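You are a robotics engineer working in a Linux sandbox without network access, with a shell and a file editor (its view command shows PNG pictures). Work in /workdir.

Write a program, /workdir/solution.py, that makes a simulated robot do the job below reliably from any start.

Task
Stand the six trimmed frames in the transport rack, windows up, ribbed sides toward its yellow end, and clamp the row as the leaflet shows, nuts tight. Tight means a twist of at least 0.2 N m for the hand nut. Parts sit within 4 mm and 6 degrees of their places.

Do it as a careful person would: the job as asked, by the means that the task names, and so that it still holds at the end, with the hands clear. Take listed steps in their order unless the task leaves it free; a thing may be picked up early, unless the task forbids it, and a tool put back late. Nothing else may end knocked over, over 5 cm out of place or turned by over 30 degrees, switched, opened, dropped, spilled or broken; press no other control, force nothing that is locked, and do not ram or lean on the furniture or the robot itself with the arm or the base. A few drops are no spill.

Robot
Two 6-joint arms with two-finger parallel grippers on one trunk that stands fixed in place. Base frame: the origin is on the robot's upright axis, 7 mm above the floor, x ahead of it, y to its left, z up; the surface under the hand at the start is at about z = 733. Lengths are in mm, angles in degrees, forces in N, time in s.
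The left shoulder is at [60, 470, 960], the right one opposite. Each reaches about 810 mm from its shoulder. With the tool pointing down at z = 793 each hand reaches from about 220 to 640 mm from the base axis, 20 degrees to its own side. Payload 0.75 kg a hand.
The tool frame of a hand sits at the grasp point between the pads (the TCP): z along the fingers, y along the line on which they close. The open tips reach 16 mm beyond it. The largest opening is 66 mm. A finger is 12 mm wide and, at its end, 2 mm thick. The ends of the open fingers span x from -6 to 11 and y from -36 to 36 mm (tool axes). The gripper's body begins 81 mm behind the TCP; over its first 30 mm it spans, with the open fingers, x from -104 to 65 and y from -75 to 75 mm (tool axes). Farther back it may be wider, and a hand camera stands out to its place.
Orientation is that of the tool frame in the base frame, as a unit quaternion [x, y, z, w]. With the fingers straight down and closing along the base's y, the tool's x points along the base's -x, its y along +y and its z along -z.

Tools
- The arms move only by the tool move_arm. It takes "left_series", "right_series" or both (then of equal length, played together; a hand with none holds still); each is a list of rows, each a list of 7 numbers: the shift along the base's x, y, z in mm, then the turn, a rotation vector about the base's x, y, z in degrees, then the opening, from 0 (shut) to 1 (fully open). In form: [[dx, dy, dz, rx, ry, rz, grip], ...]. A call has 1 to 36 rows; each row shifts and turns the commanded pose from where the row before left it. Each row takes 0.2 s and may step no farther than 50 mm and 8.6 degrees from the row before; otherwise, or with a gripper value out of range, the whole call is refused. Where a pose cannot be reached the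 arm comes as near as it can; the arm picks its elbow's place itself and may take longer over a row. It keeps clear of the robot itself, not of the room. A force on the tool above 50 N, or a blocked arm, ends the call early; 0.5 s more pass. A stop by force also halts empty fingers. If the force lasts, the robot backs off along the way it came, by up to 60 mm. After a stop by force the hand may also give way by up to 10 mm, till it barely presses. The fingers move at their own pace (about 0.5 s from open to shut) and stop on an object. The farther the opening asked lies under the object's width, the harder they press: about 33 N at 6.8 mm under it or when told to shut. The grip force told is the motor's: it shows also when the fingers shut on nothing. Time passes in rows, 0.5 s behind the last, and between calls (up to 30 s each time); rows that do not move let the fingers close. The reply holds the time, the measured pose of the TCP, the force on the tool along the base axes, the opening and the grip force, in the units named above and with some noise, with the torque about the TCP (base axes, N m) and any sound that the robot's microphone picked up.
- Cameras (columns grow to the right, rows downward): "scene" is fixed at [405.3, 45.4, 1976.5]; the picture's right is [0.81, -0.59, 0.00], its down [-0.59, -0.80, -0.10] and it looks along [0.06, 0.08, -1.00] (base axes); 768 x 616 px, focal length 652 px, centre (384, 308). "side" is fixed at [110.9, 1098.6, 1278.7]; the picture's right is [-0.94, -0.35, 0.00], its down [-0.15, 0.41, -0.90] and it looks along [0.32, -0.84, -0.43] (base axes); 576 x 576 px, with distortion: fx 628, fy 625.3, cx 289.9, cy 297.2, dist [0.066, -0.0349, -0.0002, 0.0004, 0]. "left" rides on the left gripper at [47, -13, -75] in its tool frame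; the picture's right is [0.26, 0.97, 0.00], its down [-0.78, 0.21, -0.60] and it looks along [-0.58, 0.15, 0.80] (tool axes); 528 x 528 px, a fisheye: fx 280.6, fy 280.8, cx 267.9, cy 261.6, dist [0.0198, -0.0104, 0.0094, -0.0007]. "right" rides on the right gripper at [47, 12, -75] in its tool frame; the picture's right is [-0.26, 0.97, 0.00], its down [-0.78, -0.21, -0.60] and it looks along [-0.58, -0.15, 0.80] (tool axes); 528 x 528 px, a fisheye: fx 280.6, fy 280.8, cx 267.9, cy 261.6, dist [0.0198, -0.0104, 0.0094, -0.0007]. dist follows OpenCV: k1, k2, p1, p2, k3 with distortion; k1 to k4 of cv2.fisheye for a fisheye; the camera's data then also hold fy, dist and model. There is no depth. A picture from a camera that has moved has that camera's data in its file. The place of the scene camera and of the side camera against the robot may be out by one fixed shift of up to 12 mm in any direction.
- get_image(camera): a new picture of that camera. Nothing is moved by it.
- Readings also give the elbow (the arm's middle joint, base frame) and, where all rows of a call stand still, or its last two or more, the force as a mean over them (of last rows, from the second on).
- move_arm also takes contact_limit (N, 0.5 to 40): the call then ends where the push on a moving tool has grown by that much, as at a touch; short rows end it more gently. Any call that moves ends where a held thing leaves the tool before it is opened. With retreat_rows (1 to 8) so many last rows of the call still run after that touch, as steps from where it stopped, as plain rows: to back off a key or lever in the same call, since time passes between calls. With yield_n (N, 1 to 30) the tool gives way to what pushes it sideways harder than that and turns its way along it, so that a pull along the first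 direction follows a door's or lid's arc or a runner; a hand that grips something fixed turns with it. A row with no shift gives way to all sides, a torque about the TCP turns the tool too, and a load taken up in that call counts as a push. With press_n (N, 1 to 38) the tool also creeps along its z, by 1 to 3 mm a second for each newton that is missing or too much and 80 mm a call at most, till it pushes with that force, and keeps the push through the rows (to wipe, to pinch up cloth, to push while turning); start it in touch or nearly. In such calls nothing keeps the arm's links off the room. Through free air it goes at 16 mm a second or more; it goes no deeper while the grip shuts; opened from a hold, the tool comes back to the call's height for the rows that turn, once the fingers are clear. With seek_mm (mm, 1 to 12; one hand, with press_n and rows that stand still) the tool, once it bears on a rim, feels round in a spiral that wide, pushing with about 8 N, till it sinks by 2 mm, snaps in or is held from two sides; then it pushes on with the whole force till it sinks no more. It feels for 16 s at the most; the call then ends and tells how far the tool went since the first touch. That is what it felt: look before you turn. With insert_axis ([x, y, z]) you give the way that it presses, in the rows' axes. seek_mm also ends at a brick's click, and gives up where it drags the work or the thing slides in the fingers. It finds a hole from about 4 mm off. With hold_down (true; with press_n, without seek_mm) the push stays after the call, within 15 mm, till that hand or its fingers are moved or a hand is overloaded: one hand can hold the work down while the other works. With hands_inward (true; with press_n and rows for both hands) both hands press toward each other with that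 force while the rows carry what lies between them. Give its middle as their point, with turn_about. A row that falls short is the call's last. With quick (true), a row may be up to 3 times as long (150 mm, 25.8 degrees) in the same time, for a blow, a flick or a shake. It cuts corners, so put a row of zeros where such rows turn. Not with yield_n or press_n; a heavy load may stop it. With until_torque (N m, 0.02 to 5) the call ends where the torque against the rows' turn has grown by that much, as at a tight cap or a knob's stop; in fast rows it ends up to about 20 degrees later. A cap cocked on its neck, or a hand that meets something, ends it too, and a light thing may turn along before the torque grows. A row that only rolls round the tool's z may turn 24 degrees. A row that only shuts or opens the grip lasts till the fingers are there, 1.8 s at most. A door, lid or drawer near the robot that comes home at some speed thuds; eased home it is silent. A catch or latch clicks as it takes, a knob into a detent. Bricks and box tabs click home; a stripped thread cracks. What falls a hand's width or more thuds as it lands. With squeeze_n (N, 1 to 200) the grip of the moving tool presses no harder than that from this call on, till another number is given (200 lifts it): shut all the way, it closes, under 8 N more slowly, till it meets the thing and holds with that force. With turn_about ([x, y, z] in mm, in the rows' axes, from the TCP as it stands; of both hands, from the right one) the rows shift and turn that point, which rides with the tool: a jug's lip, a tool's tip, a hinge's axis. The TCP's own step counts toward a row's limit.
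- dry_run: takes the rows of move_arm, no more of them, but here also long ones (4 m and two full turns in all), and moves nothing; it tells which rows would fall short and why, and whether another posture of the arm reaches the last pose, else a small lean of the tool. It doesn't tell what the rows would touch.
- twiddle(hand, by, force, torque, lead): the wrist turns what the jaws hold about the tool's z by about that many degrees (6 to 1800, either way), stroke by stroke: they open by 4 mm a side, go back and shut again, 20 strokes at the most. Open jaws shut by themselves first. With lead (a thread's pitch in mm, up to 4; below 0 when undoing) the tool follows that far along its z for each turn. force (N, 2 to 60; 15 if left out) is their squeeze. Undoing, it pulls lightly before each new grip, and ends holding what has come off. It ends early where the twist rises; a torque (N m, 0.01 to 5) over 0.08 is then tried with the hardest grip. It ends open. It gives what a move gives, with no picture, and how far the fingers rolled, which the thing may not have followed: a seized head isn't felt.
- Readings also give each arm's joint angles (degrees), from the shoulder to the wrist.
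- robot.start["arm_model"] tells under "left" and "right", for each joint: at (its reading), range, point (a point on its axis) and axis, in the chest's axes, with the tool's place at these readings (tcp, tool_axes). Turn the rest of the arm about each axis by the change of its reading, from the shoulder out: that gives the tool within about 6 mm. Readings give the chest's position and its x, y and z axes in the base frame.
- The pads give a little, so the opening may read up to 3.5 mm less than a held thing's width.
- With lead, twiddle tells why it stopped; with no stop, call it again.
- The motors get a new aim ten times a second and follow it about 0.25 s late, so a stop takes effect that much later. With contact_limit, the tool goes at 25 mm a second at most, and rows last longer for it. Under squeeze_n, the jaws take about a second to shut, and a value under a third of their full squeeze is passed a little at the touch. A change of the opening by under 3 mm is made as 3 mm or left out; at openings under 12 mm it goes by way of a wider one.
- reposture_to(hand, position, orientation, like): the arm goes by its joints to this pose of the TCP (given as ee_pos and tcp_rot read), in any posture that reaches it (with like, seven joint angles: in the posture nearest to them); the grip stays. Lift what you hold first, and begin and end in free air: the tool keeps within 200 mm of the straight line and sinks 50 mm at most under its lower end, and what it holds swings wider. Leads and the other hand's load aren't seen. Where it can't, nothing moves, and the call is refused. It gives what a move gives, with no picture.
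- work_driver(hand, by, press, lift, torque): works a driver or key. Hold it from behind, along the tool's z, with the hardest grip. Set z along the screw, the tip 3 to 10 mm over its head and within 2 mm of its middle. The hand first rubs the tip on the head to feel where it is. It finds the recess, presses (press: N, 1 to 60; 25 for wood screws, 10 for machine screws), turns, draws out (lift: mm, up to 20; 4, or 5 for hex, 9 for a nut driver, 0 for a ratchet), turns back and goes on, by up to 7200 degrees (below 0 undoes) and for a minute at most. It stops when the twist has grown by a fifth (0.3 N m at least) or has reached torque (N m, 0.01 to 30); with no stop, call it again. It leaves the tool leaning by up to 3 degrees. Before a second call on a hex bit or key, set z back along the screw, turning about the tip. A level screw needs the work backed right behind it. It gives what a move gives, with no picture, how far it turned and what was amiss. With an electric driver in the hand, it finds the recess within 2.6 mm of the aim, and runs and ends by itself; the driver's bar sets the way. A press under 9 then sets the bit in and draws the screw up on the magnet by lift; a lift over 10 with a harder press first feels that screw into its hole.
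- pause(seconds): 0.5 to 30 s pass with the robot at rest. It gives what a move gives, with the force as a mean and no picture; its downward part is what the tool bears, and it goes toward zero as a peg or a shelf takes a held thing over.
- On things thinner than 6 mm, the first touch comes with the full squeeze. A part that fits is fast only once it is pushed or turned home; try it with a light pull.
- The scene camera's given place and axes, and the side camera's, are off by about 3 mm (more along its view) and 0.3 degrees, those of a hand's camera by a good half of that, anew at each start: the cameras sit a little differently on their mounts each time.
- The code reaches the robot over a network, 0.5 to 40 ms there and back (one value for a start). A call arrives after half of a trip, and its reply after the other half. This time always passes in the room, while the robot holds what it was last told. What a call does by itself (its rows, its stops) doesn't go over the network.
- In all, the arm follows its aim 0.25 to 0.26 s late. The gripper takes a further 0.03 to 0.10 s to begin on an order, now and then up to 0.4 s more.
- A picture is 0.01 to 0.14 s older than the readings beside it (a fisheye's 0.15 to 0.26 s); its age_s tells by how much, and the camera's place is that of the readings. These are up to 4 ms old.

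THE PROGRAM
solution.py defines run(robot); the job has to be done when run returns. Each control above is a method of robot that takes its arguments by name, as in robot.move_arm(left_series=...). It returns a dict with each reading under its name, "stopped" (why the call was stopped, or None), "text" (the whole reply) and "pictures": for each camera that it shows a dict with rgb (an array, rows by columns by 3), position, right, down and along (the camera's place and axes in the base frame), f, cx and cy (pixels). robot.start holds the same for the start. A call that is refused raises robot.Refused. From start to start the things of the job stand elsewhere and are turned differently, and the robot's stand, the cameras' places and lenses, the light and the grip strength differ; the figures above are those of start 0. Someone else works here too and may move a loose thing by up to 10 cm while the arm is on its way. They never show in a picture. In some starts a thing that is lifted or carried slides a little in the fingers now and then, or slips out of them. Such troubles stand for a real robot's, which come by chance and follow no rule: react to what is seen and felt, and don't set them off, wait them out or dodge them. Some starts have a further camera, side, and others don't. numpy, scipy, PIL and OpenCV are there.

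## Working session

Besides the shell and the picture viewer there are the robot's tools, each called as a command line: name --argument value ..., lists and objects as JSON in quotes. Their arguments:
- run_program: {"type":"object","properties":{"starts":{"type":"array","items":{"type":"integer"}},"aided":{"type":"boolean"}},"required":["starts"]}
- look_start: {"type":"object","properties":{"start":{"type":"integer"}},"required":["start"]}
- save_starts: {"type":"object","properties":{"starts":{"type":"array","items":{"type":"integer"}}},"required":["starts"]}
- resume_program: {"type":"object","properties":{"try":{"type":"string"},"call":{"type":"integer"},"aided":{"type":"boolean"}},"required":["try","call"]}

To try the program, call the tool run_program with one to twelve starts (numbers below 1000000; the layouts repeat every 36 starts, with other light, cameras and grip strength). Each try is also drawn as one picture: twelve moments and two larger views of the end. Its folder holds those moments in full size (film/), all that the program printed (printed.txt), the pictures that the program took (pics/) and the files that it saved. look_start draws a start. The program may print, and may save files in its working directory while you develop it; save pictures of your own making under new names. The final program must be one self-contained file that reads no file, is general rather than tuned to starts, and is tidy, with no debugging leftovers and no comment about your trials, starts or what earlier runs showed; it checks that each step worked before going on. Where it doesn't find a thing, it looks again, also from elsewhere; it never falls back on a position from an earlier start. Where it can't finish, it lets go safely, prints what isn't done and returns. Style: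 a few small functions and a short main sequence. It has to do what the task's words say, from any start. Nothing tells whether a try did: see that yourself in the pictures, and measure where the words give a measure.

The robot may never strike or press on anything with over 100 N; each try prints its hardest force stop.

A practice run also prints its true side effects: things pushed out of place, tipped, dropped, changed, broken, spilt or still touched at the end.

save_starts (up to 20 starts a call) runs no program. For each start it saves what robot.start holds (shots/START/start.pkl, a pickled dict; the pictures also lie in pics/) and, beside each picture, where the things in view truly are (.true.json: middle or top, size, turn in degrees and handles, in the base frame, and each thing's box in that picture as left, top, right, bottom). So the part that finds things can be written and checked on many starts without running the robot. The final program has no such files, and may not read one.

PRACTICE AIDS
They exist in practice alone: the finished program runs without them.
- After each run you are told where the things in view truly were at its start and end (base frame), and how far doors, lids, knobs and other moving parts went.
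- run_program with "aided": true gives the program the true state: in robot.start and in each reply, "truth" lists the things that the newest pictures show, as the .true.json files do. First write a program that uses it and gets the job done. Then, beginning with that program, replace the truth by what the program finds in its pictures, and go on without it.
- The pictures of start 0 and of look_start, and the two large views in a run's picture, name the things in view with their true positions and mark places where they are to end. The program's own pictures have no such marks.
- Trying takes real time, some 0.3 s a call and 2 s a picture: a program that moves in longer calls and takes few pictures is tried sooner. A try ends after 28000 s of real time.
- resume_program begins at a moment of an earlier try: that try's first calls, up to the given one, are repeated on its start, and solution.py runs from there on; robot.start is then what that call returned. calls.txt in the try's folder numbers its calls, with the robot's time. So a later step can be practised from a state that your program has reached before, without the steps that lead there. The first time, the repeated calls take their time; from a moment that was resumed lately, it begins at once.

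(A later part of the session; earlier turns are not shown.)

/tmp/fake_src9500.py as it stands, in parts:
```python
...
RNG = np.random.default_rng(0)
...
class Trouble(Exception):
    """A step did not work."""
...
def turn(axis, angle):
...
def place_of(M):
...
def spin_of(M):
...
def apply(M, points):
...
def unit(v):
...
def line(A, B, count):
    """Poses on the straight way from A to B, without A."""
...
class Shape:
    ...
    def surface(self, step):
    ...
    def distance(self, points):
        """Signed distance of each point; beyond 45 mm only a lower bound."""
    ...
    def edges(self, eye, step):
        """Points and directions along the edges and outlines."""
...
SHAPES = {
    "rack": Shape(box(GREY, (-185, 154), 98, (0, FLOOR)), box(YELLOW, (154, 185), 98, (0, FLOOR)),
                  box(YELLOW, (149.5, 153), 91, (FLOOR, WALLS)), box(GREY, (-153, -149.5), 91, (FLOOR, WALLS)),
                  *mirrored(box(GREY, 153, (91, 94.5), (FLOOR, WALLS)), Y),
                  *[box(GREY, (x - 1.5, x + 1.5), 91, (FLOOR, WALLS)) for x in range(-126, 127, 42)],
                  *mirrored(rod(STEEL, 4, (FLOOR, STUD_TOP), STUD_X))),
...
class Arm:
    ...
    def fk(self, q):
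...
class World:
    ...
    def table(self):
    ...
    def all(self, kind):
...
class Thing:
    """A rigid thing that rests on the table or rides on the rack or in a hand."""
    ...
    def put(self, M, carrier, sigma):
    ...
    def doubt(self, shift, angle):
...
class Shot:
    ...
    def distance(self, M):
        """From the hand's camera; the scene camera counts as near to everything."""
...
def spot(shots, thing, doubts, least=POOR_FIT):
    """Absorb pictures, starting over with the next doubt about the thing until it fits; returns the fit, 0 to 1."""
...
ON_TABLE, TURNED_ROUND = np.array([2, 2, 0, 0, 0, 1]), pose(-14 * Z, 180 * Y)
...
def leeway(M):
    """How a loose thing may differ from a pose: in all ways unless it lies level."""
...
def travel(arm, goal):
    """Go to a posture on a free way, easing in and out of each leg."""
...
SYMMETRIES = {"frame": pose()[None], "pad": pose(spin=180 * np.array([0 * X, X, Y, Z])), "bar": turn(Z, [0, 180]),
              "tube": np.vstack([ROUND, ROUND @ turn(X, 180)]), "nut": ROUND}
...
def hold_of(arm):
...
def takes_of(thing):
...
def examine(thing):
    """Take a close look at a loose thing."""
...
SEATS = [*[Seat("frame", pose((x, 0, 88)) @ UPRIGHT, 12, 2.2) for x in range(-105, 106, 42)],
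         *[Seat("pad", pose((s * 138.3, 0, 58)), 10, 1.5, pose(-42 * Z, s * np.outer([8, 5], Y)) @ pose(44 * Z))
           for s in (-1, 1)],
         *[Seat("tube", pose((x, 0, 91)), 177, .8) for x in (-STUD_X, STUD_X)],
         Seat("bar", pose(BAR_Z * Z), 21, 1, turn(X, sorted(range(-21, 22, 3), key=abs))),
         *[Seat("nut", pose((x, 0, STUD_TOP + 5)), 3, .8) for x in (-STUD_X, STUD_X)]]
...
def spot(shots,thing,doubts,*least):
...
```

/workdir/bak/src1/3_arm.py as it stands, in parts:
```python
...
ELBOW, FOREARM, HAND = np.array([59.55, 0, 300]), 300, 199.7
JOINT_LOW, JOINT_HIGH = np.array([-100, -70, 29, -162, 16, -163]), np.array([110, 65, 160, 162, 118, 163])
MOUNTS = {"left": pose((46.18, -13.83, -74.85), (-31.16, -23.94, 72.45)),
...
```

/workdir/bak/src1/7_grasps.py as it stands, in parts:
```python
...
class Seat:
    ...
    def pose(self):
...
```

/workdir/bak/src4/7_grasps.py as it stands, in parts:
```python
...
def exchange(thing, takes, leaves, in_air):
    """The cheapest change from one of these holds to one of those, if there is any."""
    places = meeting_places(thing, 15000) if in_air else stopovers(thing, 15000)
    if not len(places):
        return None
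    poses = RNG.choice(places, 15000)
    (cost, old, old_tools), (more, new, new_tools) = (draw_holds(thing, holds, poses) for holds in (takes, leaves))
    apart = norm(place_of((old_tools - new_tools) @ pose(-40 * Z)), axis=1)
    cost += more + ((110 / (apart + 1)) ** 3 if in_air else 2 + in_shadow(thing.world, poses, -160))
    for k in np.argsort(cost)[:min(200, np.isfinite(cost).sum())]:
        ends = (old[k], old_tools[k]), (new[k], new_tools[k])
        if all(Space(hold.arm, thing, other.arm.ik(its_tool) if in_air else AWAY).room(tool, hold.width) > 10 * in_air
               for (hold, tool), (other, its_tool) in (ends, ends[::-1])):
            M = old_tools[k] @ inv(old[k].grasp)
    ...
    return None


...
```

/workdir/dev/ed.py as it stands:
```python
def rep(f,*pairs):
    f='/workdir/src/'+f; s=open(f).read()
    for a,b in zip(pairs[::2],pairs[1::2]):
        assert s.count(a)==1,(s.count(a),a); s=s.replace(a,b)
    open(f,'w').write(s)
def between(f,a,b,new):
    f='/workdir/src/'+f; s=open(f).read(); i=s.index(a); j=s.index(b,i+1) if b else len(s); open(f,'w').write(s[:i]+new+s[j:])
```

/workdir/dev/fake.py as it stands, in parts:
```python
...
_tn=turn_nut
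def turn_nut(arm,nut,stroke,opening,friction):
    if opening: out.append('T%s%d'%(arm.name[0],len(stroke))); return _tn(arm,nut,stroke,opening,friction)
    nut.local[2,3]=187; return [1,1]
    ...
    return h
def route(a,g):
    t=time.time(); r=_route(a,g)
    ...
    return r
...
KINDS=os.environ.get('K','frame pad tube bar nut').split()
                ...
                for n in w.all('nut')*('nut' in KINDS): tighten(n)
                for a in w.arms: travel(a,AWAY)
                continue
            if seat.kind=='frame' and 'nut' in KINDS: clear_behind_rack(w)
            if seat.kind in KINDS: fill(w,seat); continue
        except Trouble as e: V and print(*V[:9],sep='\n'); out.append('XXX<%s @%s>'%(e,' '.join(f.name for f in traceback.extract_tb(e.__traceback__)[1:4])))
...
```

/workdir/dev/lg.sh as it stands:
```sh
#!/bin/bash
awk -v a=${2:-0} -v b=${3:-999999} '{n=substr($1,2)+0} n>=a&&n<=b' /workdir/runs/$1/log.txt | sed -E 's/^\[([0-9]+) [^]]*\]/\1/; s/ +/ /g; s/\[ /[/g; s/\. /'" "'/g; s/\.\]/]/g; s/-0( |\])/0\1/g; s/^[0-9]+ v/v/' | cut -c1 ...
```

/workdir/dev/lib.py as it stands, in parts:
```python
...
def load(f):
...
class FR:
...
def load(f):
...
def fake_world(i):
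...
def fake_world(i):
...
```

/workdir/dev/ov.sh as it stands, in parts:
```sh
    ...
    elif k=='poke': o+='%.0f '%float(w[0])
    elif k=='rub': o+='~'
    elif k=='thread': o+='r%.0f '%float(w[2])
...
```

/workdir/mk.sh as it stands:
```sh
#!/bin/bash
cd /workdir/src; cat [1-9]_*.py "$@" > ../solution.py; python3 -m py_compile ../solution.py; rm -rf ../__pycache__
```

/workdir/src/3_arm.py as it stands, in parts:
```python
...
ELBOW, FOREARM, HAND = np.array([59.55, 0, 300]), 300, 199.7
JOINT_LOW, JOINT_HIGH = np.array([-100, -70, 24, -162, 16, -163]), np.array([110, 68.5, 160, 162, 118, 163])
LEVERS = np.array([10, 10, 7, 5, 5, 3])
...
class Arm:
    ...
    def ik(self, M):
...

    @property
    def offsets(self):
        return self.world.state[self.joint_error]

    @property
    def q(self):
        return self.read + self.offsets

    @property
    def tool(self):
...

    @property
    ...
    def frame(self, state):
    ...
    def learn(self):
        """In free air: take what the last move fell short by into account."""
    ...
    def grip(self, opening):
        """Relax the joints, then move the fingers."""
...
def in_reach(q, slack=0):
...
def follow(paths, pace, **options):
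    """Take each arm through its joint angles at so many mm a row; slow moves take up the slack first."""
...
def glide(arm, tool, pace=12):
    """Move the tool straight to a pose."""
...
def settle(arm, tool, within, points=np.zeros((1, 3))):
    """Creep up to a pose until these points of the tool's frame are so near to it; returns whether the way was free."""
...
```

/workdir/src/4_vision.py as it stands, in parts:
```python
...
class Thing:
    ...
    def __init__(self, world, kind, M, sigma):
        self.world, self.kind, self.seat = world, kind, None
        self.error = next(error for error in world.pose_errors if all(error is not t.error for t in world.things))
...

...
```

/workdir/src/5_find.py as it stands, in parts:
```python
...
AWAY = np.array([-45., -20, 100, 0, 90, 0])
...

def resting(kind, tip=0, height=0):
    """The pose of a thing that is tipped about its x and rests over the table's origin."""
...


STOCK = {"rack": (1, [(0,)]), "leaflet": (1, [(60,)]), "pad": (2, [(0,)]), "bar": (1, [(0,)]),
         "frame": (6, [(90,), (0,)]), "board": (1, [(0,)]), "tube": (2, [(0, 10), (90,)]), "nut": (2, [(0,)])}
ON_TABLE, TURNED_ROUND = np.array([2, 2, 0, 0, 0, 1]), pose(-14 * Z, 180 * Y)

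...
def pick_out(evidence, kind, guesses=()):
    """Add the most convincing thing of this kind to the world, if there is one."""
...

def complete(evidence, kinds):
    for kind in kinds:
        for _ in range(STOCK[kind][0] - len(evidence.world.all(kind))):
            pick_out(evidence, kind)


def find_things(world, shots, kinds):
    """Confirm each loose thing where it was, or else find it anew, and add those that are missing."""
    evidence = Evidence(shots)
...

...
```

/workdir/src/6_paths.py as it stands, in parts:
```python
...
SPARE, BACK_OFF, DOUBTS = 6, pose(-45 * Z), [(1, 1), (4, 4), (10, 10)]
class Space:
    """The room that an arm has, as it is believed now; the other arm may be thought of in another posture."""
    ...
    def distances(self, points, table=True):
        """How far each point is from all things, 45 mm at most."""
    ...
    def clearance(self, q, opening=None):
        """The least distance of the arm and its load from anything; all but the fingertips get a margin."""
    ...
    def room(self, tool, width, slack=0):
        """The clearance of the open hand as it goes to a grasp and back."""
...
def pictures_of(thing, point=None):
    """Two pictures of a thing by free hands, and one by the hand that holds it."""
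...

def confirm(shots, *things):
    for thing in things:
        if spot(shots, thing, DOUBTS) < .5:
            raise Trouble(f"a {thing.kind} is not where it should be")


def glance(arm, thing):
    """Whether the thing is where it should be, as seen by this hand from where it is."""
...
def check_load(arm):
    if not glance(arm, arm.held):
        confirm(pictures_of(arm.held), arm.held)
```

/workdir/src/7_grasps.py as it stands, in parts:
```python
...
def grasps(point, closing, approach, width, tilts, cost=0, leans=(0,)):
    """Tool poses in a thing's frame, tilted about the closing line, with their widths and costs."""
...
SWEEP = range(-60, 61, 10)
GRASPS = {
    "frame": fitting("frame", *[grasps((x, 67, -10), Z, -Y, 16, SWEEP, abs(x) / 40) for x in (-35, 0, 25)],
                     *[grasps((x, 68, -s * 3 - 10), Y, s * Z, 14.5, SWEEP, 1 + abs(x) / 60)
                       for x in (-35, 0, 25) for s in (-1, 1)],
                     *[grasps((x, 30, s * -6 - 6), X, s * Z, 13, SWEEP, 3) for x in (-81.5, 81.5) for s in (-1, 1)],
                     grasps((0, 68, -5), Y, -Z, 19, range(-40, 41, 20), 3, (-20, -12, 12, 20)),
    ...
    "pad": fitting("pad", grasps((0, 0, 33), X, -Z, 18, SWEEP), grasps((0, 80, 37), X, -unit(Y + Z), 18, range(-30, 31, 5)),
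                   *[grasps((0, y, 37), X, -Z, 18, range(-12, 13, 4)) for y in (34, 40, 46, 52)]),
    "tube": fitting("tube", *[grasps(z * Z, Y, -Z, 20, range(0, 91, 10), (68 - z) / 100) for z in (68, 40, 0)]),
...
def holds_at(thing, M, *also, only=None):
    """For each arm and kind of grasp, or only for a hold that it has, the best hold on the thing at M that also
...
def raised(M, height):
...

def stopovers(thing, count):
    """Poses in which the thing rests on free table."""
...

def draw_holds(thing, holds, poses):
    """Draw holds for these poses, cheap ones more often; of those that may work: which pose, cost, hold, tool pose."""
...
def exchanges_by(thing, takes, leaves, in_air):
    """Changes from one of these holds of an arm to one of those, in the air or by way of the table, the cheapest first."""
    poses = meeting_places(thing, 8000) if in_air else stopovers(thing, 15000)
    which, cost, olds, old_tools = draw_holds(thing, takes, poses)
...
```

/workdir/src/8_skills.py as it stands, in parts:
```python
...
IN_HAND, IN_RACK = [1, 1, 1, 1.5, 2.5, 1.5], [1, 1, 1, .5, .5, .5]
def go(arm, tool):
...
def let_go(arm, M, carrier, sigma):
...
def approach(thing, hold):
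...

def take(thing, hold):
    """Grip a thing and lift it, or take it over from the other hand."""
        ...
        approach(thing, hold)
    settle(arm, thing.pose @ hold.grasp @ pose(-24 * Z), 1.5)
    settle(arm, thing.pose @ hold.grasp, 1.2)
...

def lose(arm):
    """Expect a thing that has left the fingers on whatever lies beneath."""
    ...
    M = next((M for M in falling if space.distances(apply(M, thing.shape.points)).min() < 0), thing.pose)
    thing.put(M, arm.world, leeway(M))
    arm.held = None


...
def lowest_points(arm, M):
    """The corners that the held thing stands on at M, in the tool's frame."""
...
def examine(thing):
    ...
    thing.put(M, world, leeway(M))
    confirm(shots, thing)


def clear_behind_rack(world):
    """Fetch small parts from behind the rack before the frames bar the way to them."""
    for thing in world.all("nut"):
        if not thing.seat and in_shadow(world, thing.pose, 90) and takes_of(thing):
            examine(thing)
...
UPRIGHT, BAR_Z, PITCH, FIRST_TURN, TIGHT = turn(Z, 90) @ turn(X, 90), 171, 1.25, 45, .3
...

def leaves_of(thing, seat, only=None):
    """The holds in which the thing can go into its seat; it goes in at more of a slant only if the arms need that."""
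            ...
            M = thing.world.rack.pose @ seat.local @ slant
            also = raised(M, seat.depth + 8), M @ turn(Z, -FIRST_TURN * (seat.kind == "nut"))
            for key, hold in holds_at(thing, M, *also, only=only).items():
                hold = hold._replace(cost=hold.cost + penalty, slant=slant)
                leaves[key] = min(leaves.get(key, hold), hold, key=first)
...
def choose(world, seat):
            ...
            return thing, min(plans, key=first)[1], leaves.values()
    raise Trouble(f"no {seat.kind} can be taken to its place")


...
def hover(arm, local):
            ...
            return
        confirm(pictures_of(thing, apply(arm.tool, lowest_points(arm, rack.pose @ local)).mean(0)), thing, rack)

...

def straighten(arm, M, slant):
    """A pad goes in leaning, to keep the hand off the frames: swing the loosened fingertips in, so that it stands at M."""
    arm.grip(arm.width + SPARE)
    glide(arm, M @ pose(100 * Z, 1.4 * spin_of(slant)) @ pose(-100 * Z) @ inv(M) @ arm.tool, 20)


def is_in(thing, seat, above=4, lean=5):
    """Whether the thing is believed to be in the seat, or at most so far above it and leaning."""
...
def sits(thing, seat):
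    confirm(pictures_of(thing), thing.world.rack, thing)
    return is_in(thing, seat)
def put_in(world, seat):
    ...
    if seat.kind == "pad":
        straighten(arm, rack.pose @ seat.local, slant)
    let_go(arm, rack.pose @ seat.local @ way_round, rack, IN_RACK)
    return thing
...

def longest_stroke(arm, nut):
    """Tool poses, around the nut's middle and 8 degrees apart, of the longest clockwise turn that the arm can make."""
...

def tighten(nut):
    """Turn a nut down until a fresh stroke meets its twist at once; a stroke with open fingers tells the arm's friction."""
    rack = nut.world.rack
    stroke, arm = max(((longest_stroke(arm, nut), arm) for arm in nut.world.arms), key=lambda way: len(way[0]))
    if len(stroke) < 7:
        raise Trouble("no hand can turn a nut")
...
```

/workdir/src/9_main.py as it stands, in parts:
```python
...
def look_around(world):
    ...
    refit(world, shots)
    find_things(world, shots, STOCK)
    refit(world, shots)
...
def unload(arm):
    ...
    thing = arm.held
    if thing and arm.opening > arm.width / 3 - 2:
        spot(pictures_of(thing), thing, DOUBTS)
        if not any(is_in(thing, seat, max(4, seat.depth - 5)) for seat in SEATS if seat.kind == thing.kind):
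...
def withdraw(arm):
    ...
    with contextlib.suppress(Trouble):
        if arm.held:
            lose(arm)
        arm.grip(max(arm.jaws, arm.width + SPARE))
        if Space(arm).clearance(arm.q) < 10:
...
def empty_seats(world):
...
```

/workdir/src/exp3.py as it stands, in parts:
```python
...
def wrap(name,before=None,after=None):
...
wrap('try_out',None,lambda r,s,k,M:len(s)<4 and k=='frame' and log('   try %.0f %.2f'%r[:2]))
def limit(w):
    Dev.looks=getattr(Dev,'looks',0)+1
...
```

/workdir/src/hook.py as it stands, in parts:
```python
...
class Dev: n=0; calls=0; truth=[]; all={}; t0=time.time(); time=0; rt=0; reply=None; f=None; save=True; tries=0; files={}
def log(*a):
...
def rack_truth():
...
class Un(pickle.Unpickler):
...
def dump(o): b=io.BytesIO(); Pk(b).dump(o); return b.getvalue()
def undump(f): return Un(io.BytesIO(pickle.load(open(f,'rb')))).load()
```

```bash
cd /workdir; cp -r src bak/src7; cd src; PYTHONPATH=../dev python3 - <<'E'
from ed import *
rep('3_arm.py','np.array([-100, -70, 24,','np.array([-100, -70, 29,','''    @property
    def other(self):''','''    @property
    def gripping(self):
        return not self.jaws and self.width / 4 < self.opening < self.width + 5

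    @property
    def other(self):''')
between('6_paths.py','def confirm(','def glance(','''def confirm(*things, point=None):
    """Find the things in close pictures of the last one, from new places if need be."""
    for _ in range(3):
        shots = pictures_of(things[-1], point)
        if all(spot(shots, thing, DOUBTS) > .5 for thing in things):
            return
    raise Trouble(f"a {things[-1].kind} is not where it should be")


''')
rep('6_paths.py','confirm(pictures_of(arm.held), arm.held)','confirm(arm.held)')
rep('7_grasps.py','''*[grasps((x, 67, -10), Z, -Y, 16, SWEEP, abs(x) / 40) for x in (-35, 0, 25)],''','''*[grasps((x, y, -10), Z, -Y, 16, SWEEP, abs(x) / 40 + (y - 62) / 10)
                                for x in (-35, 0, 25) for y in (57, 67)],''')
between('7_grasps.py','def stopovers(','def draw_holds(','''def over_table(thing, poses, margin):
    """Those poses that keep the thing so far inside the table's edges."""
    corners = thing.shape.corners + margin * np.sign(thing.shape.corners)
    return poses[(thing.world.area.find_simplex(apply(poses, corners)[..., :2]) >= 0).all(1)]


def stopovers(thing, count):
    """Poses in which the thing rests on free table."""
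    poses = pose(RNG.uniform((200, -600, 0), (720, 650, 0), (count, 3)), np.outer(RNG.uniform(0, 360, count), Z))
    ways = RNG.choice([resting(thing.kind, tip * (thing.kind == "frame")) for tip in (0, 90)], count)
    poses, space = over_table(thing, thing.world.table @ poses @ ways, 8), Space(thing.world.arms[0], thing)
    for point in thing.shape.surface(45):
        poses = poses[space.distances(apply(poses, point[None])[:, 0], table=False) > 22]
    return poses


def meeting_places(thing, count):
    """Poses in the air between the arms, well over the table."""
    poses = pose(RNG.uniform((300, -150, 200), (580, 150, 380), (count, 3)), RNG.normal(size=(count, 3)) * 10)
    ways = turn(Z, RNG.uniform(0, 360, count)) @ turn(X, RNG.uniform(0, 180 if thing.kind == "frame" else 360, count))
    return over_table(thing, thing.world.table @ poses @ ways, 30)


''')
rep('7_grasps.py','meeting_places(thing, 8000)','meeting_places(thing, 15000)')
between('8_skills.py','def take(','def lose(','''def seize(thing, hold):
    arm, arm.width = hold.arm, hold.width
    if not approach(thing, hold):
        confirm(thing)
        approach(thing, hold)
    settle(arm, thing.pose @ hold.grasp @ pose(-24 * Z), 1.5)
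    settle(arm, thing.pose @ hold.grasp, 1.2)
    arm.grip(0)
    if not arm.gripping:
        raise Trouble(f"the fingers missed a {thing.kind}")
    arm.held = thing


def take(thing, hold):
    """Grip a thing and lift it, or take it over from the other hand."""
    arm = hold.arm
    seize(thing, hold)
    if arm.other.held:
        let_go(arm.other, thing.pose, arm, IN_HAND)
    else:
        thing.put(thing.pose, arm, IN_HAND)
        glide(arm, raised(arm.tool, 45), 8)
        arm.learn()
    check_load(arm)


''')
rep('8_skills.py','''    confirm(shots, thing)
''','''    if spot(shots, thing, DOUBTS) < .5:
        confirm(thing)
''','settle(arm, thing.pose @ hold.grasp @ pose(-24 * Z), 1.5)','settle(arm, thing.pose @ hold.grasp @ pose(-30 * Z), 1.5)',
'confirm(pictures_of(thing, apply(arm.tool, lowest_points(arm, rack.pose @ local)).mean(0)), thing, rack)','confirm(rack, thing, point=apply(arm.tool, lowest_points(arm, rack.pose @ local)).mean(0))',
'confirm(pictures_of(thing), thing.world.rack, thing)','confirm(thing.world.rack, thing)',
'''def clear_behind_rack(''','''def rake(frame):
    """Draw a frame that lies out of reach nearer, with the shut fingertips in its window."""
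    window = apply(frame.pose, np.array([[0, 36, 0]]))[0] - 11 * Z
    arm = min(frame.world.arms, key=lambda arm: norm(arm.shoulder - window))
    way = unit((arm.shoulder - window) * (1, 1, 0))
    tool = pose(window - 10 * way, np.degrees(np.arctan2(-way[1], -way[0])) * Z) @ turn(Y, 140) @ pose(-16 * Z)
    arm.grip(0)
    go(arm, raised(tool, 40))
    settle(arm, tool, 1.5)
    for height in (0, 40):
        glide(arm, pose(90 * way + height * Z) @ tool, 8)


def clear_behind_rack(''',
'''            also = raised(M, seat.depth + 8), M @ turn(Z, -FIRST_TURN * (seat.kind == "nut"))
            for key, hold in holds_at(thing, M, *also, only=only).items():
''','''            last = {"nut": M @ turn(Z, -FIRST_TURN), "pad": righting(M @ inv(slant), slant) @ M}.get(seat.kind, M)
            for key, hold in holds_at(thing, M, raised(M, seat.depth + 10), last, only=only).items():
''','''def leaves_of(''','''def righting(M, slant):
    """A pad goes in leaning, to keep the hand off the frames: this swing of the loosened fingers stands it up at M."""
    return M @ pose(100 * Z, 1.4 * spin_of(slant)) @ pose(-100 * Z) @ inv(M)


def leaves_of(''','''        straighten(arm, rack.pose @ seat.local, slant)
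''','''        arm.grip(arm.width + SPARE)
        glide(arm, righting(rack.pose @ seat.local, slant) @ arm.tool, 20)
''','''    raise Trouble(f"no {seat.kind} can be taken to its place")
''','''        if leaves and thing.kind == "frame" and abs(thing.pose[2, 2]) > .9:
            rake(thing)
            break
    raise Trouble(f"no {seat.kind} can be taken to its place as it lies")
''')
between('8_skills.py','def straighten(','def is_in(','')
between('8_skills.py','def longest_stroke(',None,'''# ---------------------------------------------------------------- clamping

def slide_rack(world, way):
    """Slide the rack over the table with a hand on each tube."""
    rack, tubes = world.rack, sorted(world.all("tube"), key=lambda tube: -tube.pose[1, 3])
    choices = [[hold for hold in holds_at(tube, tube.pose, pose(way) @ tube.pose, pose(way) @ tube.pose).values() if hold.arm is arm]
               for arm, tube in zip(world.arms, tubes)]
    if all(choices):
        for tube, holds in zip(tubes, choices):
            seize(tube, min(holds, key=lambda hold: hold.cost + (tube.pose @ hold.grasp)[2, 3] / 80))
        follow({arm: arm.ik(line(arm.tool, pose(way) @ arm.tool, 8)) for arm in world.arms}, 6)
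        rack.local = pose(way) @ rack.local
        for arm in world.arms:
            let_go(arm, arm.held.pose, rack, IN_RACK)
        rack.doubt(5, 1.5)
        confirm(rack)


def draw_rack_near(world):
    """Pull the rack in until an elbow is well bent as the bar goes on, as far as the loose things leave room."""
    tools = pose((BAR_Z + 30) * Z) @ turn(Y, [135, 225]) @ pose(-9 * Z)
    loose, pull = [thing for thing in world.things[1:] if not thing.seat], 0
    while max(arm.ik(pose(-pull * X) @ world.rack.pose @ tools)[:, 2].max() for arm in world.arms) < 46:
        points = apply(pose(-(pull + 5) * X) @ world.rack.pose, world.rack.shape.points)
        if pull > 100 or min(thing.shape.distance(apply(inv(thing.pose), points)).min() for thing in loose) < 20:
            break
        pull += 5
    if pull > 10:
        slide_rack(world, -pull * X)


def longest_stroke(arm, nut):
    """Tool poses, around the nut's middle and 8 degrees apart, of the longest clockwise turn that the arm can make."""
    space, best = Space(arm, nut, AWAY), []
    top = place_of(nut.world.rack.pose @ nut.seat.local)
    for grasp in GRASPS["nut"][0]:
        ring, stroke = pose(2 * Z) @ turn(Z, -np.arange(0, 720, 8)) @ grasp, []
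        low, high = (arm.ik(pose(top + height * Z) @ ring) for height in (-9, 16))
        usable = in_reach(low) & in_reach(high) & (abs(low - np.roll(low, 1, 0)).max(1) < 25) & (low[:, 2] > 40)
        for tool, q, fine in zip(ring, low, usable) if usable.sum() > 2 * len(best) else ():
            stroke = stroke + [tool] if fine and space.clearance(q, 46) > 1 else []
            best = max(best, stroke, key=len)
    return np.array(best)


def come_to_nut(arm, nut, tool):
    arm.width = 30
    arm.grip(46)
    go(arm, pose(place_of(nut.pose) + 16 * Z) @ tool)


def turn_nut(arm, nut, stroke, home, opening, friction):
    """One stroke in short steps, which keeps the rack from wandering and ends where the nut is tight.
    Returns the twists, less the arm's friction."""
    nut.world.rack.doubt(1.5, .5)
    if not glance(arm, nut):
        glide(arm, raised(arm.tool, 20))
        confirm(nut.world.rack, nut)
        come_to_nut(arm, nut, stroke[0])
    centre, sinking, twists = place_of(nut.pose), np.outer(np.arange(len(stroke)), Z) * PITCH / 45, []
    homeward = np.linspace(0, np.clip(home - centre, -8, 8) * (.5, .5, 0), len(stroke))
    path = arm.ik(pose(centre + homeward - sinking) @ stroke)
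    settle(arm, pose(centre) @ stroke[0], 1.2)
    arm.grip(opening)
    for *step, idle in zip(path[1::2], path[2::2], friction):
        if opening or arm.gripping and sum(twists[-2:]) < 2 * TIGHT:
            with contextlib.suppress(Trouble):
                follow({arm: step}, 40)
            twists.append(arm.torque[2] - idle)
            nut.local = pose(-sinking[2] * (arm.gripping and twists[-1] < TIGHT)) @ nut.local
    arm.grip(46)
    follow({arm: arm.ik(pose(centre + homeward[2 * len(twists)] + 4 * Z) @ stroke[:2 * len(twists) + 1:3][::-1])}, 100)
    arm.learn()
    return twists


def tighten(nut):
    """Turn a nut down until a fresh stroke meets its twist at once; a stroke with open fingers tells the arm's friction."""
    rack = nut.world.rack
    stroke, arm = max(((longest_stroke(arm, nut), arm) for arm in nut.world.arms), key=lambda way: len(way[0]))
    if len(stroke) < 7:
        raise Trouble("no hand can turn a nut")
    nut.put(rack.pose @ pose((nut.seat.local[0, 3], 0, (inv(rack.pose) @ nut.pose)[2, 3])), rack, [.1, .1, 1, 0, 0, 0])
    come_to_nut(arm, nut, stroke[0])
    home = place_of(nut.pose)
    friction = turn_nut(arm, nut, stroke, home, 46, np.zeros(len(stroke)))
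    for _ in range(200 // len(friction) + 3):
        twists = turn_nut(arm, nut, stroke, home, 0, friction)
        if len(twists) <= 4 and sum(twists[-2:]) >= 2 * TIGHT and (inv(rack.pose) @ nut.pose)[2, 3] < BAR_Z + 18.5:
            glide(arm, raised(arm.tool, 20))
            return
    raise Trouble("a nut does not come tight")


''')
rep('8_skills.py',', pose(way) @ tube.pose, pose(way) @ tube.pose)',', pose(way) @ tube.pose)')
rep('9_main.py','''    if thing and arm.opening > arm.width / 3 - 2:
''','''    if thing and arm.gripping:
''','''            clear_behind_rack(world)
''','''            clear_behind_rack(world)
        if seat.kind == "bar":
            draw_rack_near(world)
''','''        tighten(nut)
''','''        tighten(nut)
    way_back = (world.rack.pivot - place_of(world.rack.pose)) * (1, 1, 0)
    if norm(way_back) > 40:
        slide_rack(world, way_back - 20 * unit(way_back))
''')
rep('5_find.py','''            pick_out(evidence, kind)
''','''            pick_out(evidence, kind, [evidence.world.rack.pose @ seat.local for seat in seats if seat.kind == kind])
''','def complete(evidence, kinds):','def complete(evidence, kinds, seats=()):','def find_things(world, shots, kinds):','def find_things(world, shots, kinds, seats=()):','        complete(evidence, kinds)\n','        complete(evidence, kinds, seats)\n',
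'and add those that are missing."""','and add missing ones, which may be in these seats."""')
rep('9_main.py','find_things(world, shots, STOCK)','find_things(world, shots, STOCK, empty_seats(world)[:1])')
E
grep -n "pivot" *.py
```

```text
4_vision.py:64:        self.pivot = place_of(self.local) * (carrier not in self.world.arms)
4_vision.py:72:        error = pose(self.pivot + state[..., self.error[:3]], state[..., self.error[3:]]) @ pose(-self.pivot)
9_main.py:55:    way_back = (world.rack.pivot - place_of(world.rack.pose)) * (1, 1, 0)
```

```bash
cd /workdir/src; PYTHONPATH=../dev python3 - <<'E'
from ed import *
between('8_skills.py','def rake(','def clear_behind_rack(','''def rake(frame):
    """Draw a frame that lies out of reach nearer, with the shut fingertips in its window."""
    window = place_of(frame.pose @ pose(36 * Y)) - 11 * Z
    arm = min(frame.world.arms, key=lambda arm: norm(arm.shoulder - window))
    arm.grip(0)
    postures = arm.ik(pose(window, RNG.normal(size=(3000, 3)) * 35) @ turn(Y, 180) @ pose(-16 * Z))
    for q in sorted(postures[in_reach(postures, slack=-5)], key=Space(arm).clearance)[-1:]:
        go(arm, raised(arm.fk(q), 40))
        settle(arm, arm.fk(q), 1.5)
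        for height in (0, 40):
            glide(arm, pose(90 * unit((arm.shoulder - window) * (1, 1, 0)) + height * Z) @ arm.fk(q), 8)


''')
rep('4_vision.py','self.world, self.kind, self.seat = world, kind, None','self.world, self.kind, self.seat, self.found_at = world, kind, None, place_of(M)')
rep('9_main.py','world.rack.pivot','world.rack.found_at','if thing and arm.gripping:','if thing and not thing.seat and arm.gripping:','''        if arm.held:
            lose(arm)
''','''        if arm.held and not arm.held.seat:
            expect_fallen(arm)
        arm.held = None
''')
rep('8_skills.py','def lose(arm):','def expect_fallen(arm):','''    thing.put(M, arm.world, leeway(M))
    arm.held = None
''','''    thing.put(M, arm.world, leeway(M))
''')
rep('exp3.py',"def limit(w):","wrap('slide_rack',lambda w,y:log('SLIDE',y,rack_truth() and Dev.rack['centre']),lambda r,w,y:log('SLID',rack_truth() and (Dev.rack['centre'],Dev.rack['yaw'])))\nwrap('rake',lambda t:log('RAKE'))\ndef late(*a,**k):\n    if Dev.time>4800: raise RuntimeError('late')\nwrap('play',late)\ndef limit(w):")
rep('hook.py',"def undump(f): return Un(io.BytesIO(pickle.load(open(f,'rb')))).load()","""def undump(f):
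    o=Un(io.BytesIO(pickle.load(open(f,'rb')))).load()
    for t in getattr(o,'things',()): t.__dict__.setdefault('found_at',t.pivot)
    return o""")
rep('../dev/fake.py',"""            if seat.kind in KINDS: fill""","""            if seat.kind=='bar': draw_rack_near(w)
            if seat.kind in KINDS: fill""","""                for a in w.arms: travel(a,AWAY)
""","""                y=(w.rack.found_at-place_of(w.rack.pose))*(1,1,0)
                if norm(y)>40: slide_rack(w,y-20*unit(y))
                for a in w.arms: travel(a,AWAY)
""","def route(a,g):","""_sr=slide_rack
def slide_rack(w,y): x=w.rack.pose[0,3]; _sr(w,y); out.append('<%d:%d>'%(y[0],w.rack.pose[0,3]-x))
def route(a,g):""","def turn_nut(arm,nut,stroke,opening,friction):","def turn_nut(arm,nut,stroke,home,opening,friction):","_tn(arm,nut,stroke,opening,friction)","_tn(arm,nut,stroke,home,opening,friction)")
rep('../dev/ov.sh',"    elif k=='rub'","    elif k in('SLIDE','RAKE'): o+='<%s %s> '%(k,r[:5])\n    elif k=='rub'")
E
cd ..; echo 5 > dev/looks.txt; ./mk.sh hook.py exp3.py; python3 dev/undef.py; export K="bar nut"; (timeout 570 python3 dev/fake.py "[26,24,33,8,15,2,16,6,32]" &  timeout 570 python3 dev/fake.py "[13,7,34,21,11,19,17,12,22,25]"; wait) 2>&1 | tail -30
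```

```text
undefined set()
unused {'persistent_id', '_', '__getattr__', 'persistent_load', 'files'}
13  f f f f f f p p t t bL@0/0 nL nLR Tl41Tr15 15/330
26  f f f f f f p p t t b<-85:-85>L@0/0 nL nLR Tl41Tr20<65:65> 32/468
7  f f f f f f p p t t bR@2/0 nL nLR Tl16Tr41 18/348
34  f f f f f f p p t t bL@0/0 nL nLR Tl41Tr13 16/316
24  f f f f f f p p t t b<-20:-20>R@1/0 nL nLR Tr11Tr41 23/370
21  f f f f f f p p t t b<-40:-40>R@0/0 nL nLR Tl21Tr41 26/386
33  f f f f f f p p t t b<-20:-20>L@0/0 nL nLR Tl41Tr15 24/378
11  f f f f f f p p t t b<-25:-25>R@0/0 nL nLR Tl17Tr41 27/392
8  f f f f f f p p t t b<-35:-35>RR@0/0 nL nLR Tl19Tr22 25/407
19  f f f f f f p p t t bRL@8/0 nL nLR Tl41Tr15 18/350
15  f f f f f f p p t t b<-55:-55>L@1/0 nL nLR Tl41Tr21<35:35> 33/456
17  f f f f f f p p t t b<-20:-20>L@1/0 nL nLR Tl41Tr18 25/387
2  f f f f f f p p t t b<-40:-40>R@0/0 nL nLR Tl19Tr41 25/395
12  f f f f f f p p t t b<-20:-20>R@1/0 nL nLR Tl20Tr41 24/384
16  f f f f f f p p t t bR@0/0 nL nLR XXX<no hand can turn a nut @tighten> 18/246
22  f f f f f f p p t t bL@8/0 nL nLR Tl41Tr18 19/337
25  f f f f f f p p t t bL@0/0 nL nLR Tl41Tr18 17/327
6  f f f f f f p p t t b<-45:-45>L@1/0 nL nLR Tl41Tr21<25:25> 32/451
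32  f f f f f f p p t t b<-45:-45>L@0/0 nL nLR Tl41Tr20<25:25> 31/440
```

```bash
cd /workdir; cat > dev/t.py <<'E'
exec(open('/workdir/dev/lib.py').read())
for i in range(36):
    w=fake_world(i); R=w.rack.pose; o=[]
    for x,tilt in((0,45),(-168,50),(168,50)):
        tools=pose((x,0,BAR_Z+30))@turn(Y,[180-tilt,180+tilt])@pose(-9*Z)
        f=lambda p:max(a.ik(pose(-p*X)@R@tools)[:,2].max() for a in w.arms)
        o.append((int(f(0)),next(p for p in range(0,200,5) if f(p)>46)))
    P=apply(R,w.rack.shape.points); b=w.all('bar')[0]
    gaps=[next((p for p in range(0,200,5) if t.shape.distance(apply(inv(t.pose),P-p*X)).min()<1),999) for t in [b]+w.all('nut')+w.all('board')]
    if max(p for _,p in o)>0: print(i,o,gaps,'mid',int(abs((inv(R)@b.pose)[1,3]))-113)
E
python3 dev/t.py
```

```text
1 [(66, 0), (106, 0), (43, 5)] [130, 999, 999, 999] mid 141
2 [(18, 40), (53, 0), (65, 0)] [110, 999, 999, 999] mid 127
3 [(38, 15), (48, 0), (91, 0)] [85, 999, 999, 999] mid 117
4 [(61, 0), (42, 10), (100, 0)] [80, 999, 999] mid 80
6 [(18, 45), (47, 0), (71, 0)] [100, 999, 999, 999] mid 106
7 [(40, 10), (31, 20), (83, 0)] [125, 999, 999] mid 132
8 [(18, 45), (55, 0), (61, 0)] [60, 999, 999] mid 75
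11 [(30, 25), (71, 0), (25, 25)] [140, 170, 999, 999] mid 137
12 [(37, 20), (53, 0), (83, 0)] [110, 999, 999, 999] mid 123
13 [(45, 5), (94, 0), (18, 65)] [105, 999, 999, 999] mid 124
15 [(18, 55), (76, 0), (18, 30)] [135, 150, 999, 999] mid 141
16 [(70, 0), (18, 65), (97, 0)] [80, 999, 999] mid 87
17 [(33, 20), (56, 0), (72, 0)] [120, 150, 999, 999] mid 123
19 [(41, 10), (95, 0), (18, 55)] [120, 999, 999, 999] mid 139
21 [(18, 40), (63, 0), (63, 0)] [100, 999, 999, 999] mid 111
22 [(40, 10), (90, 0), (40, 10)] [120, 999, 999, 999] mid 128
23 [(74, 0), (24, 30), (97, 0)] [125, 999, 999, 999] mid 131
24 [(34, 20), (18, 55), (27, 25)] [125, 999, 999, 999] mid 139
26 [(18, 85), (18, 45), (55, 0)] [130, 999, 999, 999] mid 145
30 [(75, 0), (114, 0), (18, 95)] [75, 190, 999, 999] mid 129
32 [(18, 45), (78, 0), (35, 20)] [120, 999, 999, 999] mid 140
33 [(34, 20), (74, 0), (18, 35)] [105, 999, 999, 999] mid 135
34 [(51, 0), (83, 0), (26, 25)] [110, 999, 999, 999] mid 118
```

```bash
cd /workdir; cat > dev/t.py <<'E'
exec(open('/workdir/dev/lib.py').read())
for i in eval(sys.argv[1]):
    w=fake_world(i); R=w.rack.pose
    while len(w.all('nut'))<2: Thing(w,'nut',R,ON_TABLE)
    for seat in SEATS:
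        t=next(t for t in w.all(seat.kind) if not t.seat); t.put(R@seat.local,w.rack,IN_RACK); t.seat=seat
    L=w.rack.local; o=[]
    n=max(w.all('nut'),key=lambda n:min(norm((a.shoulder-place_of(n.pose))[:2]) for a in w.arms))
    for p in (0,20,40,60):
        w.rack.local=pose(-p*X)@L
        o.append((int(min(norm((a.shoulder-place_of(n.pose))[:2]) for a in w.arms)),max(len(longest_stroke(a,n)) for a in w.arms)))
    print(i,o,flush=True)
E
python3 dev/t.py [16,24,13,30] & python3 dev/t.py [34,19,33,23]; wait
```

```text
34 [(647, 13), (630, 15), (614, 16), (599, 18)]
16 [(717, 6), (702, 8), (686, 10), (671, 11)]
19 [(628, 15), (610, 17), (593, 19), (576, 20)]
24 [(689, 9), (674, 11), (659, 13), (644, 15)]
33 [(652, 14), (635, 15), (619, 16), (602, 17)]
13 [(642, 15), (625, 16), (607, 18), (590, 20)]
30 [(673, 11), (656, 13), (640, 15), (625, 16)]
23 [(657, 12), (642, 14), (627, 15), (612, 17)]
```

```bash
cd /workdir/src; PYTHONPATH=../dev python3 - <<'E'
from ed import *
between('8_skills.py','def draw_rack_near(','def longest_stroke(','''def draw_rack_near(world, seat, tilt):
    """Pull the rack in until a hand so tilted is over the seat with a bent elbow, as far as loose things leave room."""
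    tools = raised(world.rack.pose @ seat.local, 30) @ SYMMETRIES[seat.kind] @ turn(Y, 180 - tilt) @ pose(-9 * Z)
    loose, pull = [thing for thing in world.things[1:] if not thing.seat], 0
    while max(arm.ik(pose(-pull * X) @ tools)[:, 2].max() for arm in world.arms) < 46:
        points = apply(pose(-(pull + 5) * X) @ world.rack.pose, world.rack.shape.points)
        if pull > 100 or min(thing.shape.distance(apply(inv(thing.pose), points)).min() for thing in loose) < 20:
            break
        pull += 5
    if pull > 10:
        slide_rack(world, -pull * X)


''')
rep('9_main.py','''        if seat.kind == "bar":
            draw_rack_near(world)
''','''        if seat.kind in ("bar", "nut"):
            draw_rack_near(world, seat, 45 if seat.kind == "bar" else 35)
''')
rep('../dev/fake.py',"if seat.kind=='bar': draw_rack_near(w)","if seat.kind in('bar','nut'): draw_rack_near(w,seat,45 if seat.kind=='bar' else 35)")
E
cd ..; ./mk.sh hook.py exp3.py; python3 dev/undef.py; (K="bar nut" timeout 570 python3 dev/fake.py "[16,24,30]"; timeout 400 python3 dev/fake.py "[8,29]") &  timeout 570 python3 dev/fake.py "[26,15,11]"; wait
```

```text
undefined set()
unused {'_', 'files', 'persistent_id', 'persistent_load', '__getattr__'}
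16  f f f f f f p p t t bR@0/0 n<-70:-70>L nR Tl12Tr43<50:50> 34/425
24  f f f f f f p p t t b<-20:-20>R@1/0 nL nLR Tr11Tr41 21/370
30  f f f f f f p p t t bL@0/0 nL nLR Tl42Tr11 17/332
26  fL fLL fL fLL fR fR pLL[5s,5] pR tL tLR^ b<-85:-85>L@0/0 nL nLR Tl41Tr20<65:65> 105/1379
8  fL fLR^ fLL fLR^ fR fR pLL pR tL tLR^ b<-35:-35>RR@0/0 nL nLR Tl19Tr22 103/1407
15  fL fLR^ fLR^ fLR^ fR fR pLL pR tL tLR^ b<-55:-55>L@0/0 nL nLR Tl41Tr21<35:35> 112/1423
29  fLL fL fL fLL fR fR pLL[5s,8] pR[5s,7] tL tLR^ bL@1/0 nL nL Tl41Tr41 113/1275
11  fR fLR^ fLR fLR fRL^R^ fR pL[6s,6] pR tL tR b<-25:-25>R@0/0 nL nLR Tl17Tr41 113/1342
```

```bash
cd /workdir/src; grep -n "resting(" *.py ../dev/lib.py | cut -c1-150; PYTHONPATH=../dev python3 - <<'E'
from ed import *
between('5_find.py','def resting(','ON_TABLE,','''def resting(kind, tip=0, height=0, axis=X):
    """The pose of a thing that is tipped over and rests above the table's origin."""
    return pose((height - apply(turn(axis, tip), SHAPES[kind].corners)[:, 2].min()) * Z) @ turn(axis, tip)


STOCK = {"rack": (1, [(0,)]), "leaflet": (1, [(60,)]), "pad": (2, [(0,), (90, 0, Y)]), "bar": (1, [(0,)]),
         "frame": (6, [(90,), (0,)]), "board": (1, [(0,)]), "tube": (2, [(0, 10), (90,)]), "nut": (2, [(0,)])}
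''')
rep('7_grasps.py','''for y in (34, 40, 46, 52)]),''','''for y in (34, 40, 46, 52)],
                   *[grasps((0, 82, 39), unit(Y - Z), s * X, 36, range(-40, 41, 20), 8) for s in (-1, 1)]),''')
open('exp4.py','w').write('''
def lay(world,kind,way):
    t=[t for t in world.all(kind) if not t.seat][0]; examine(t); h=min(takes_of(t).values(),key=first); take(t,h); arm=h.arm
    global resting
    r=resting; resting=lambda k,*a:r(k,*way)
    P=stopovers(t,15000); resting=r
    wh,c,hs,T=draw_holds(t,[hold_of(arm)],raised(P,70))
    for k in np.argsort(c):
        if Space(arm).clearance(arm.ik(T[k]))>5: break
    go(arm,T[k]); log('LAY',t.pose.round(1).tolist()); expect_fallen(arm); arm.held=None; arm.grip(50); travel(arm,AWAY)
_fill=fill
def fill(w,s):
    if s.kind=='pad' and not hasattr(Dev,'laid'):
        Dev.laid=1; lay(w,'pad',(70,0,Y)); lay(w,'tube',(70,)); raise Trouble('laid')
    if s.kind=='bar': raise RuntimeError
    _fill(w,s)
''')
E
cd ..; ./mk.sh hook.py exp3.py exp4.py; echo /workdir/runs/028_start14/ck502.pkl > dev/resume.txt; ls dev/resume_look
```

```text
5_find.py:112:def resting(kind, tip=0, height=0):
5_find.py:154:        score, M = max((evidence.search(shape, resting(kind, *way), ruled_out) for way in STOCK[kind][1]), key=first)
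7_grasps.py:87:    ways = RNG.choice([resting(thing.kind, tip * (thing.kind == "frame")) for tip in (0, 90)], count)
../dev/lib.py:33:        R=R@turn(Z,180*(R[1,0]>0)); Thing(w,'leaflet',R@pose((-25,225,0))@resting('leaflet',60),[1,1,0,0,0,1])
../dev/lib.py:44:        w.robot=Rb(i); s=Shot(w); w.colours[TABLE]=table_colour(s); w.things.remove(t); _spot([s],w.rack,[(0,0)]); r=max((_try_out([sls: cannot access 'dev/resume_look': No such file or directory
```

resume_program --try "028_start14" --call 502 --aided true

```text
start 14: the program ran to its end; ended at 1509 s after 338 calls; force stops 0; side effects: none; picture: runs/029_start14/film.png
truly, at the start (base frame, mm): transport rack middle [532.0, 12.0, 832.0], turned -89.0 degrees; trimmed frame middle [567.0, 242.0, 812.0], turned 7.0 degrees; trimmed frame middle [580.0, 325.0, 812.0], turned -179.0 degrees; trimmed frame middle [583.0, 402.0, 812.0], turned 5.0 degrees; trimmed frame middle [529.0, 504.0, 812.0], turned -180.0 degrees; trimmed frame middle [421.0, -330.0, 755.0], turned -82.0 degrees; trimmed frame middle [748.0, -293.0, 755.0], turned 80.0 degrees; foam pad middle [386.0, 150.0, 782.0], turned 12.0 degrees; spacer tube middle [361.0, 477.0, 826.0], turned -107.0 degrees; foam pad middle [369.0, -95.0, 782.0], turned -1.0 degrees; spacer tube middle [344.0, 419.0, 826.0], turned -107.0 degrees; hold-down bar middle [306.0, 46.0, 745.0], turned -89.0 degrees; hand nut middle [301.0, 275.0, 745.0], turned 61.0 degrees; hand nut middle [371.0, 305.0, 745.0], turned -156.0 degrees; peg board middle [353.0, 448.0, 757.0], turned -107.0 degrees
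truly, at the end (base frame, mm): transport rack middle [532.0, 12.0, 832.0], turned -89.0 degrees; trimmed frame middle [524.0, 116.0, 825.0], turned 2.0 degrees; trimmed frame middle [525.0, 74.0, 825.0], turned 1.0 degrees; trimmed frame middle [526.0, 32.0, 825.0], turned 2.0 degrees; trimmed frame middle [527.0, -10.0, 825.0], turned 1.0 degrees; trimmed frame middle [528.0, -52.0, 825.0], turned 1.0 degrees; trimmed frame middle [788.0, -250.0, 755.0], turned 74.0 degrees; foam pad middle [386.0, 150.0, 782.0], turned 12.0 degrees; spacer tube middle [361.0, 477.0, 826.0], turned -107.0 degrees; foam pad middle [369.0, -95.0, 782.0], turned -1.0 degrees; spacer tube middle [344.0, 419.0, 826.0], turned -107.0 degrees; hold-down bar middle [306.0, 46.0, 745.0], turned -89.0 degrees; hand nut middle [301.0, 275.0, 745.0], turned 61.0 degrees; hand nut middle [371.0, 305.0, 745.0], turned -156.0 degrees; peg board middle [353.0, 448.0, 757.0], turned -107.0 degrees
Trouble: no frame can be taken to its place as it lies
Trouble: no frame can be taken to its place as it lies
Trouble: no frame can be taken to its place as it lies
Trouble: no frame can be taken to its place as it lies
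Trouble: no frame can be taken to its place as it lies
Trouble: no frame can be taken to its place as it lies
```

```bash
cd /workdir; dev/lg.sh 029_start14 0 520 | head; cat > dev/t.py <<'E'
exec(open('/workdir/dev/lib.py').read())
w=undump('/workdir/runs/028_start14/ck502.pkl')
frame=[t for t in w.all('frame') if not t.seat][0]
arm=w.arms[1]; arm.opening=.1
window = place_of(frame.pose @ pose(36 * Y)) - 11 * Z
postures = arm.ik(pose(window, RNG.normal(size=(3000, 3)) * (35,35,0)) @ turn(Y, 180) @ turn(Z,RNG.uniform(0,360,3000))@ pose(-16 * Z))
for s in (-5,0):
  P=postures[in_reach(postures,s)]; print(len(P)); sp=Space(arm)
  for q in sorted(P,key=sp.clearance)[-3:]: print(q.round(),arm.fk(q)[:3,2],sp.clearance(q))
E
python3 dev/t.py
```

```text
504 CHECKPOINT ('frame', 105.0)
512 try 116 0.65
v0512_1 examine rr frame 0.89 moved 1.1 0.1 err [1.8 -2.4 0 0 0 -0.5]
512 RAKE
513 TROUBLE no frame can be taken to its place as it lies @ fill fill put_in fetch choose
513 WITHDRAW left None
514 WITHDRAW right None
516 CHECKPOINT survey
0
0
```

```bash
cd /workdir; cat > dev/t.py <<'E'
exec(open('/workdir/dev/lib.py').read())
w=undump('/workdir/runs/028_start14/ck502.pkl')
frame=[t for t in w.all('frame') if not t.seat][0]
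arm=w.arms[1]; arm.opening=.1
tips = apply(frame.pose, RNG.uniform((-65, 15, 0), (65, 50, 0), (5000, 3))) - 11 * Z
postures = arm.ik(pose(tips, RNG.normal(size=tips.shape) * (40,40,0)) @ turn(Y, 180) @ turn(Z,RNG.uniform(0,360,len(tips)))@ pose(-16 * Z))
for s in (-2,0):
  P=postures[in_reach(postures,s)]; print(len(P)); sp=Space(arm)
  for q in sorted(P,key=sp.clearance)[-3:]: print(q.round(),arm.fk(q)[:3,2],sp.clearance(q),place_of(inv(frame.pose)@arm.fk(q)@pose(16*Z)))
print([j['range'] for j in FR(0).start['arm_model']['right']['joints']] if 'joints' in FR(0).start['arm_model']['right'] else FR(0).start['arm_model']['right'])
E
python3 dev/t.py
```

```text
16
[12. 66. 48. 21. 28. 70.] [ 0.58  0.3  -0.75] -4.857303293251206 [-54.33  35.55 -11.  ]
[ 19.  64.  57. -57.  20. -70.] [ 0.76 -0.04 -0.64] -2.8482603962435222 [-61.    33.75 -11.  ]
[16. 65. 52. 14. 19. 84.] [ 0.65  0.26 -0.71] -2.6902116336052186 [-28.83  45.74 -11.  ]
49
[ 18.  68.  48. -26.  18. 122.] [ 0.74  0.1  -0.67] -1.6573466142867446 [-33.64  28.38 -11.  ]
[ 14.  68.  45.   3.  24. 137.] [ 0.66  0.19 -0.73] -1.167640406077922 [-49.48  22.46 -11.  ]
[ 17.  68.  42.  -9.  32. -43.] [ 0.61  0.09 -0.78] 1.5988974750109703 [-48.76  33.96 -11.  ]
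{'at': [54.35, 28.75, 0.0, 55.02, 0.01, 97.05, 54.24], 'range': [[-175.0, 175.0], [-104.0, 70.0], [0.0, 0.0], [2.0, 178.0], [-175.0, 175.0], [-105.0, 126.0], [-175.0, 175.0]], 'point': [[60.0, -470.0, -48.1], [60.0, -470.0, 0.0], [60.0, -470.0, 0.0], [174.5, -310.3, 234.4], [290.4, -148.7, 256.1], [348.3, -68.0, 266.9], [347.4, -69.2, 162.2]], 'axis': [[0.0, 0.0, 1.0], [-0.8126, 0.5828, 0.0], [0.0, 0.0, 0.0], [-0.8126, 0.5828, 0.0], [0.5794, 0.8078, 0.1084], [-0.8126, 0.5828, 0.0002], [-0.0086, -0.0116, -0.9999]], 'slides': [False, False, False, False, False, False, False], 'tcp': [346.7, -70.3, 67.2], 'tool_axes': [[-1.0, -0.0011, 0.0078], [-0.0012, 0.9999, -0.0116], [-0.0078, -0.0116, -0.9999]]}
```

```bash
cd /workdir/src; PYTHONPATH=../dev python3 - <<'E'
from ed import *
between('8_skills.py','def rake(','def clear_behind_rack(','''def rake(frame):
    """Draw a frame that lies out of reach nearer, with the shut fingertips in its window."""
    arm = min(frame.world.arms, key=lambda arm: norm(arm.shoulder - place_of(frame.pose)))
    tips = apply(frame.pose, RNG.uniform((-60, 20, 0), (60, 50, 0), (8000, 3))) - 3 * Z
    leans, rolls = RNG.normal(size=tips.shape) * (40, 40, 0), turn(Z, RNG.uniform(0, 360, len(tips)))
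    postures, way = arm.ik(pose(tips, leans) @ rolls @ pose(16 * Z, 180 * Y)), unit((arm.shoulder - tips[0]) * (1, 1, 0))
    arm.grip(0)
    for q in sorted(postures[in_reach(postures)][:200], key=Space(arm).clearance)[-1:]:
        go(arm, raised(arm.fk(q), 40))
        for pull, height in (0, -8), (100, -8), (95, 40):
            glide(arm, pose(pull * way + height * Z) @ arm.fk(q), 8)


''')
E
cd ..; ./mk.sh hook.py exp3.py exp4.py
```

```text
(no output)
```

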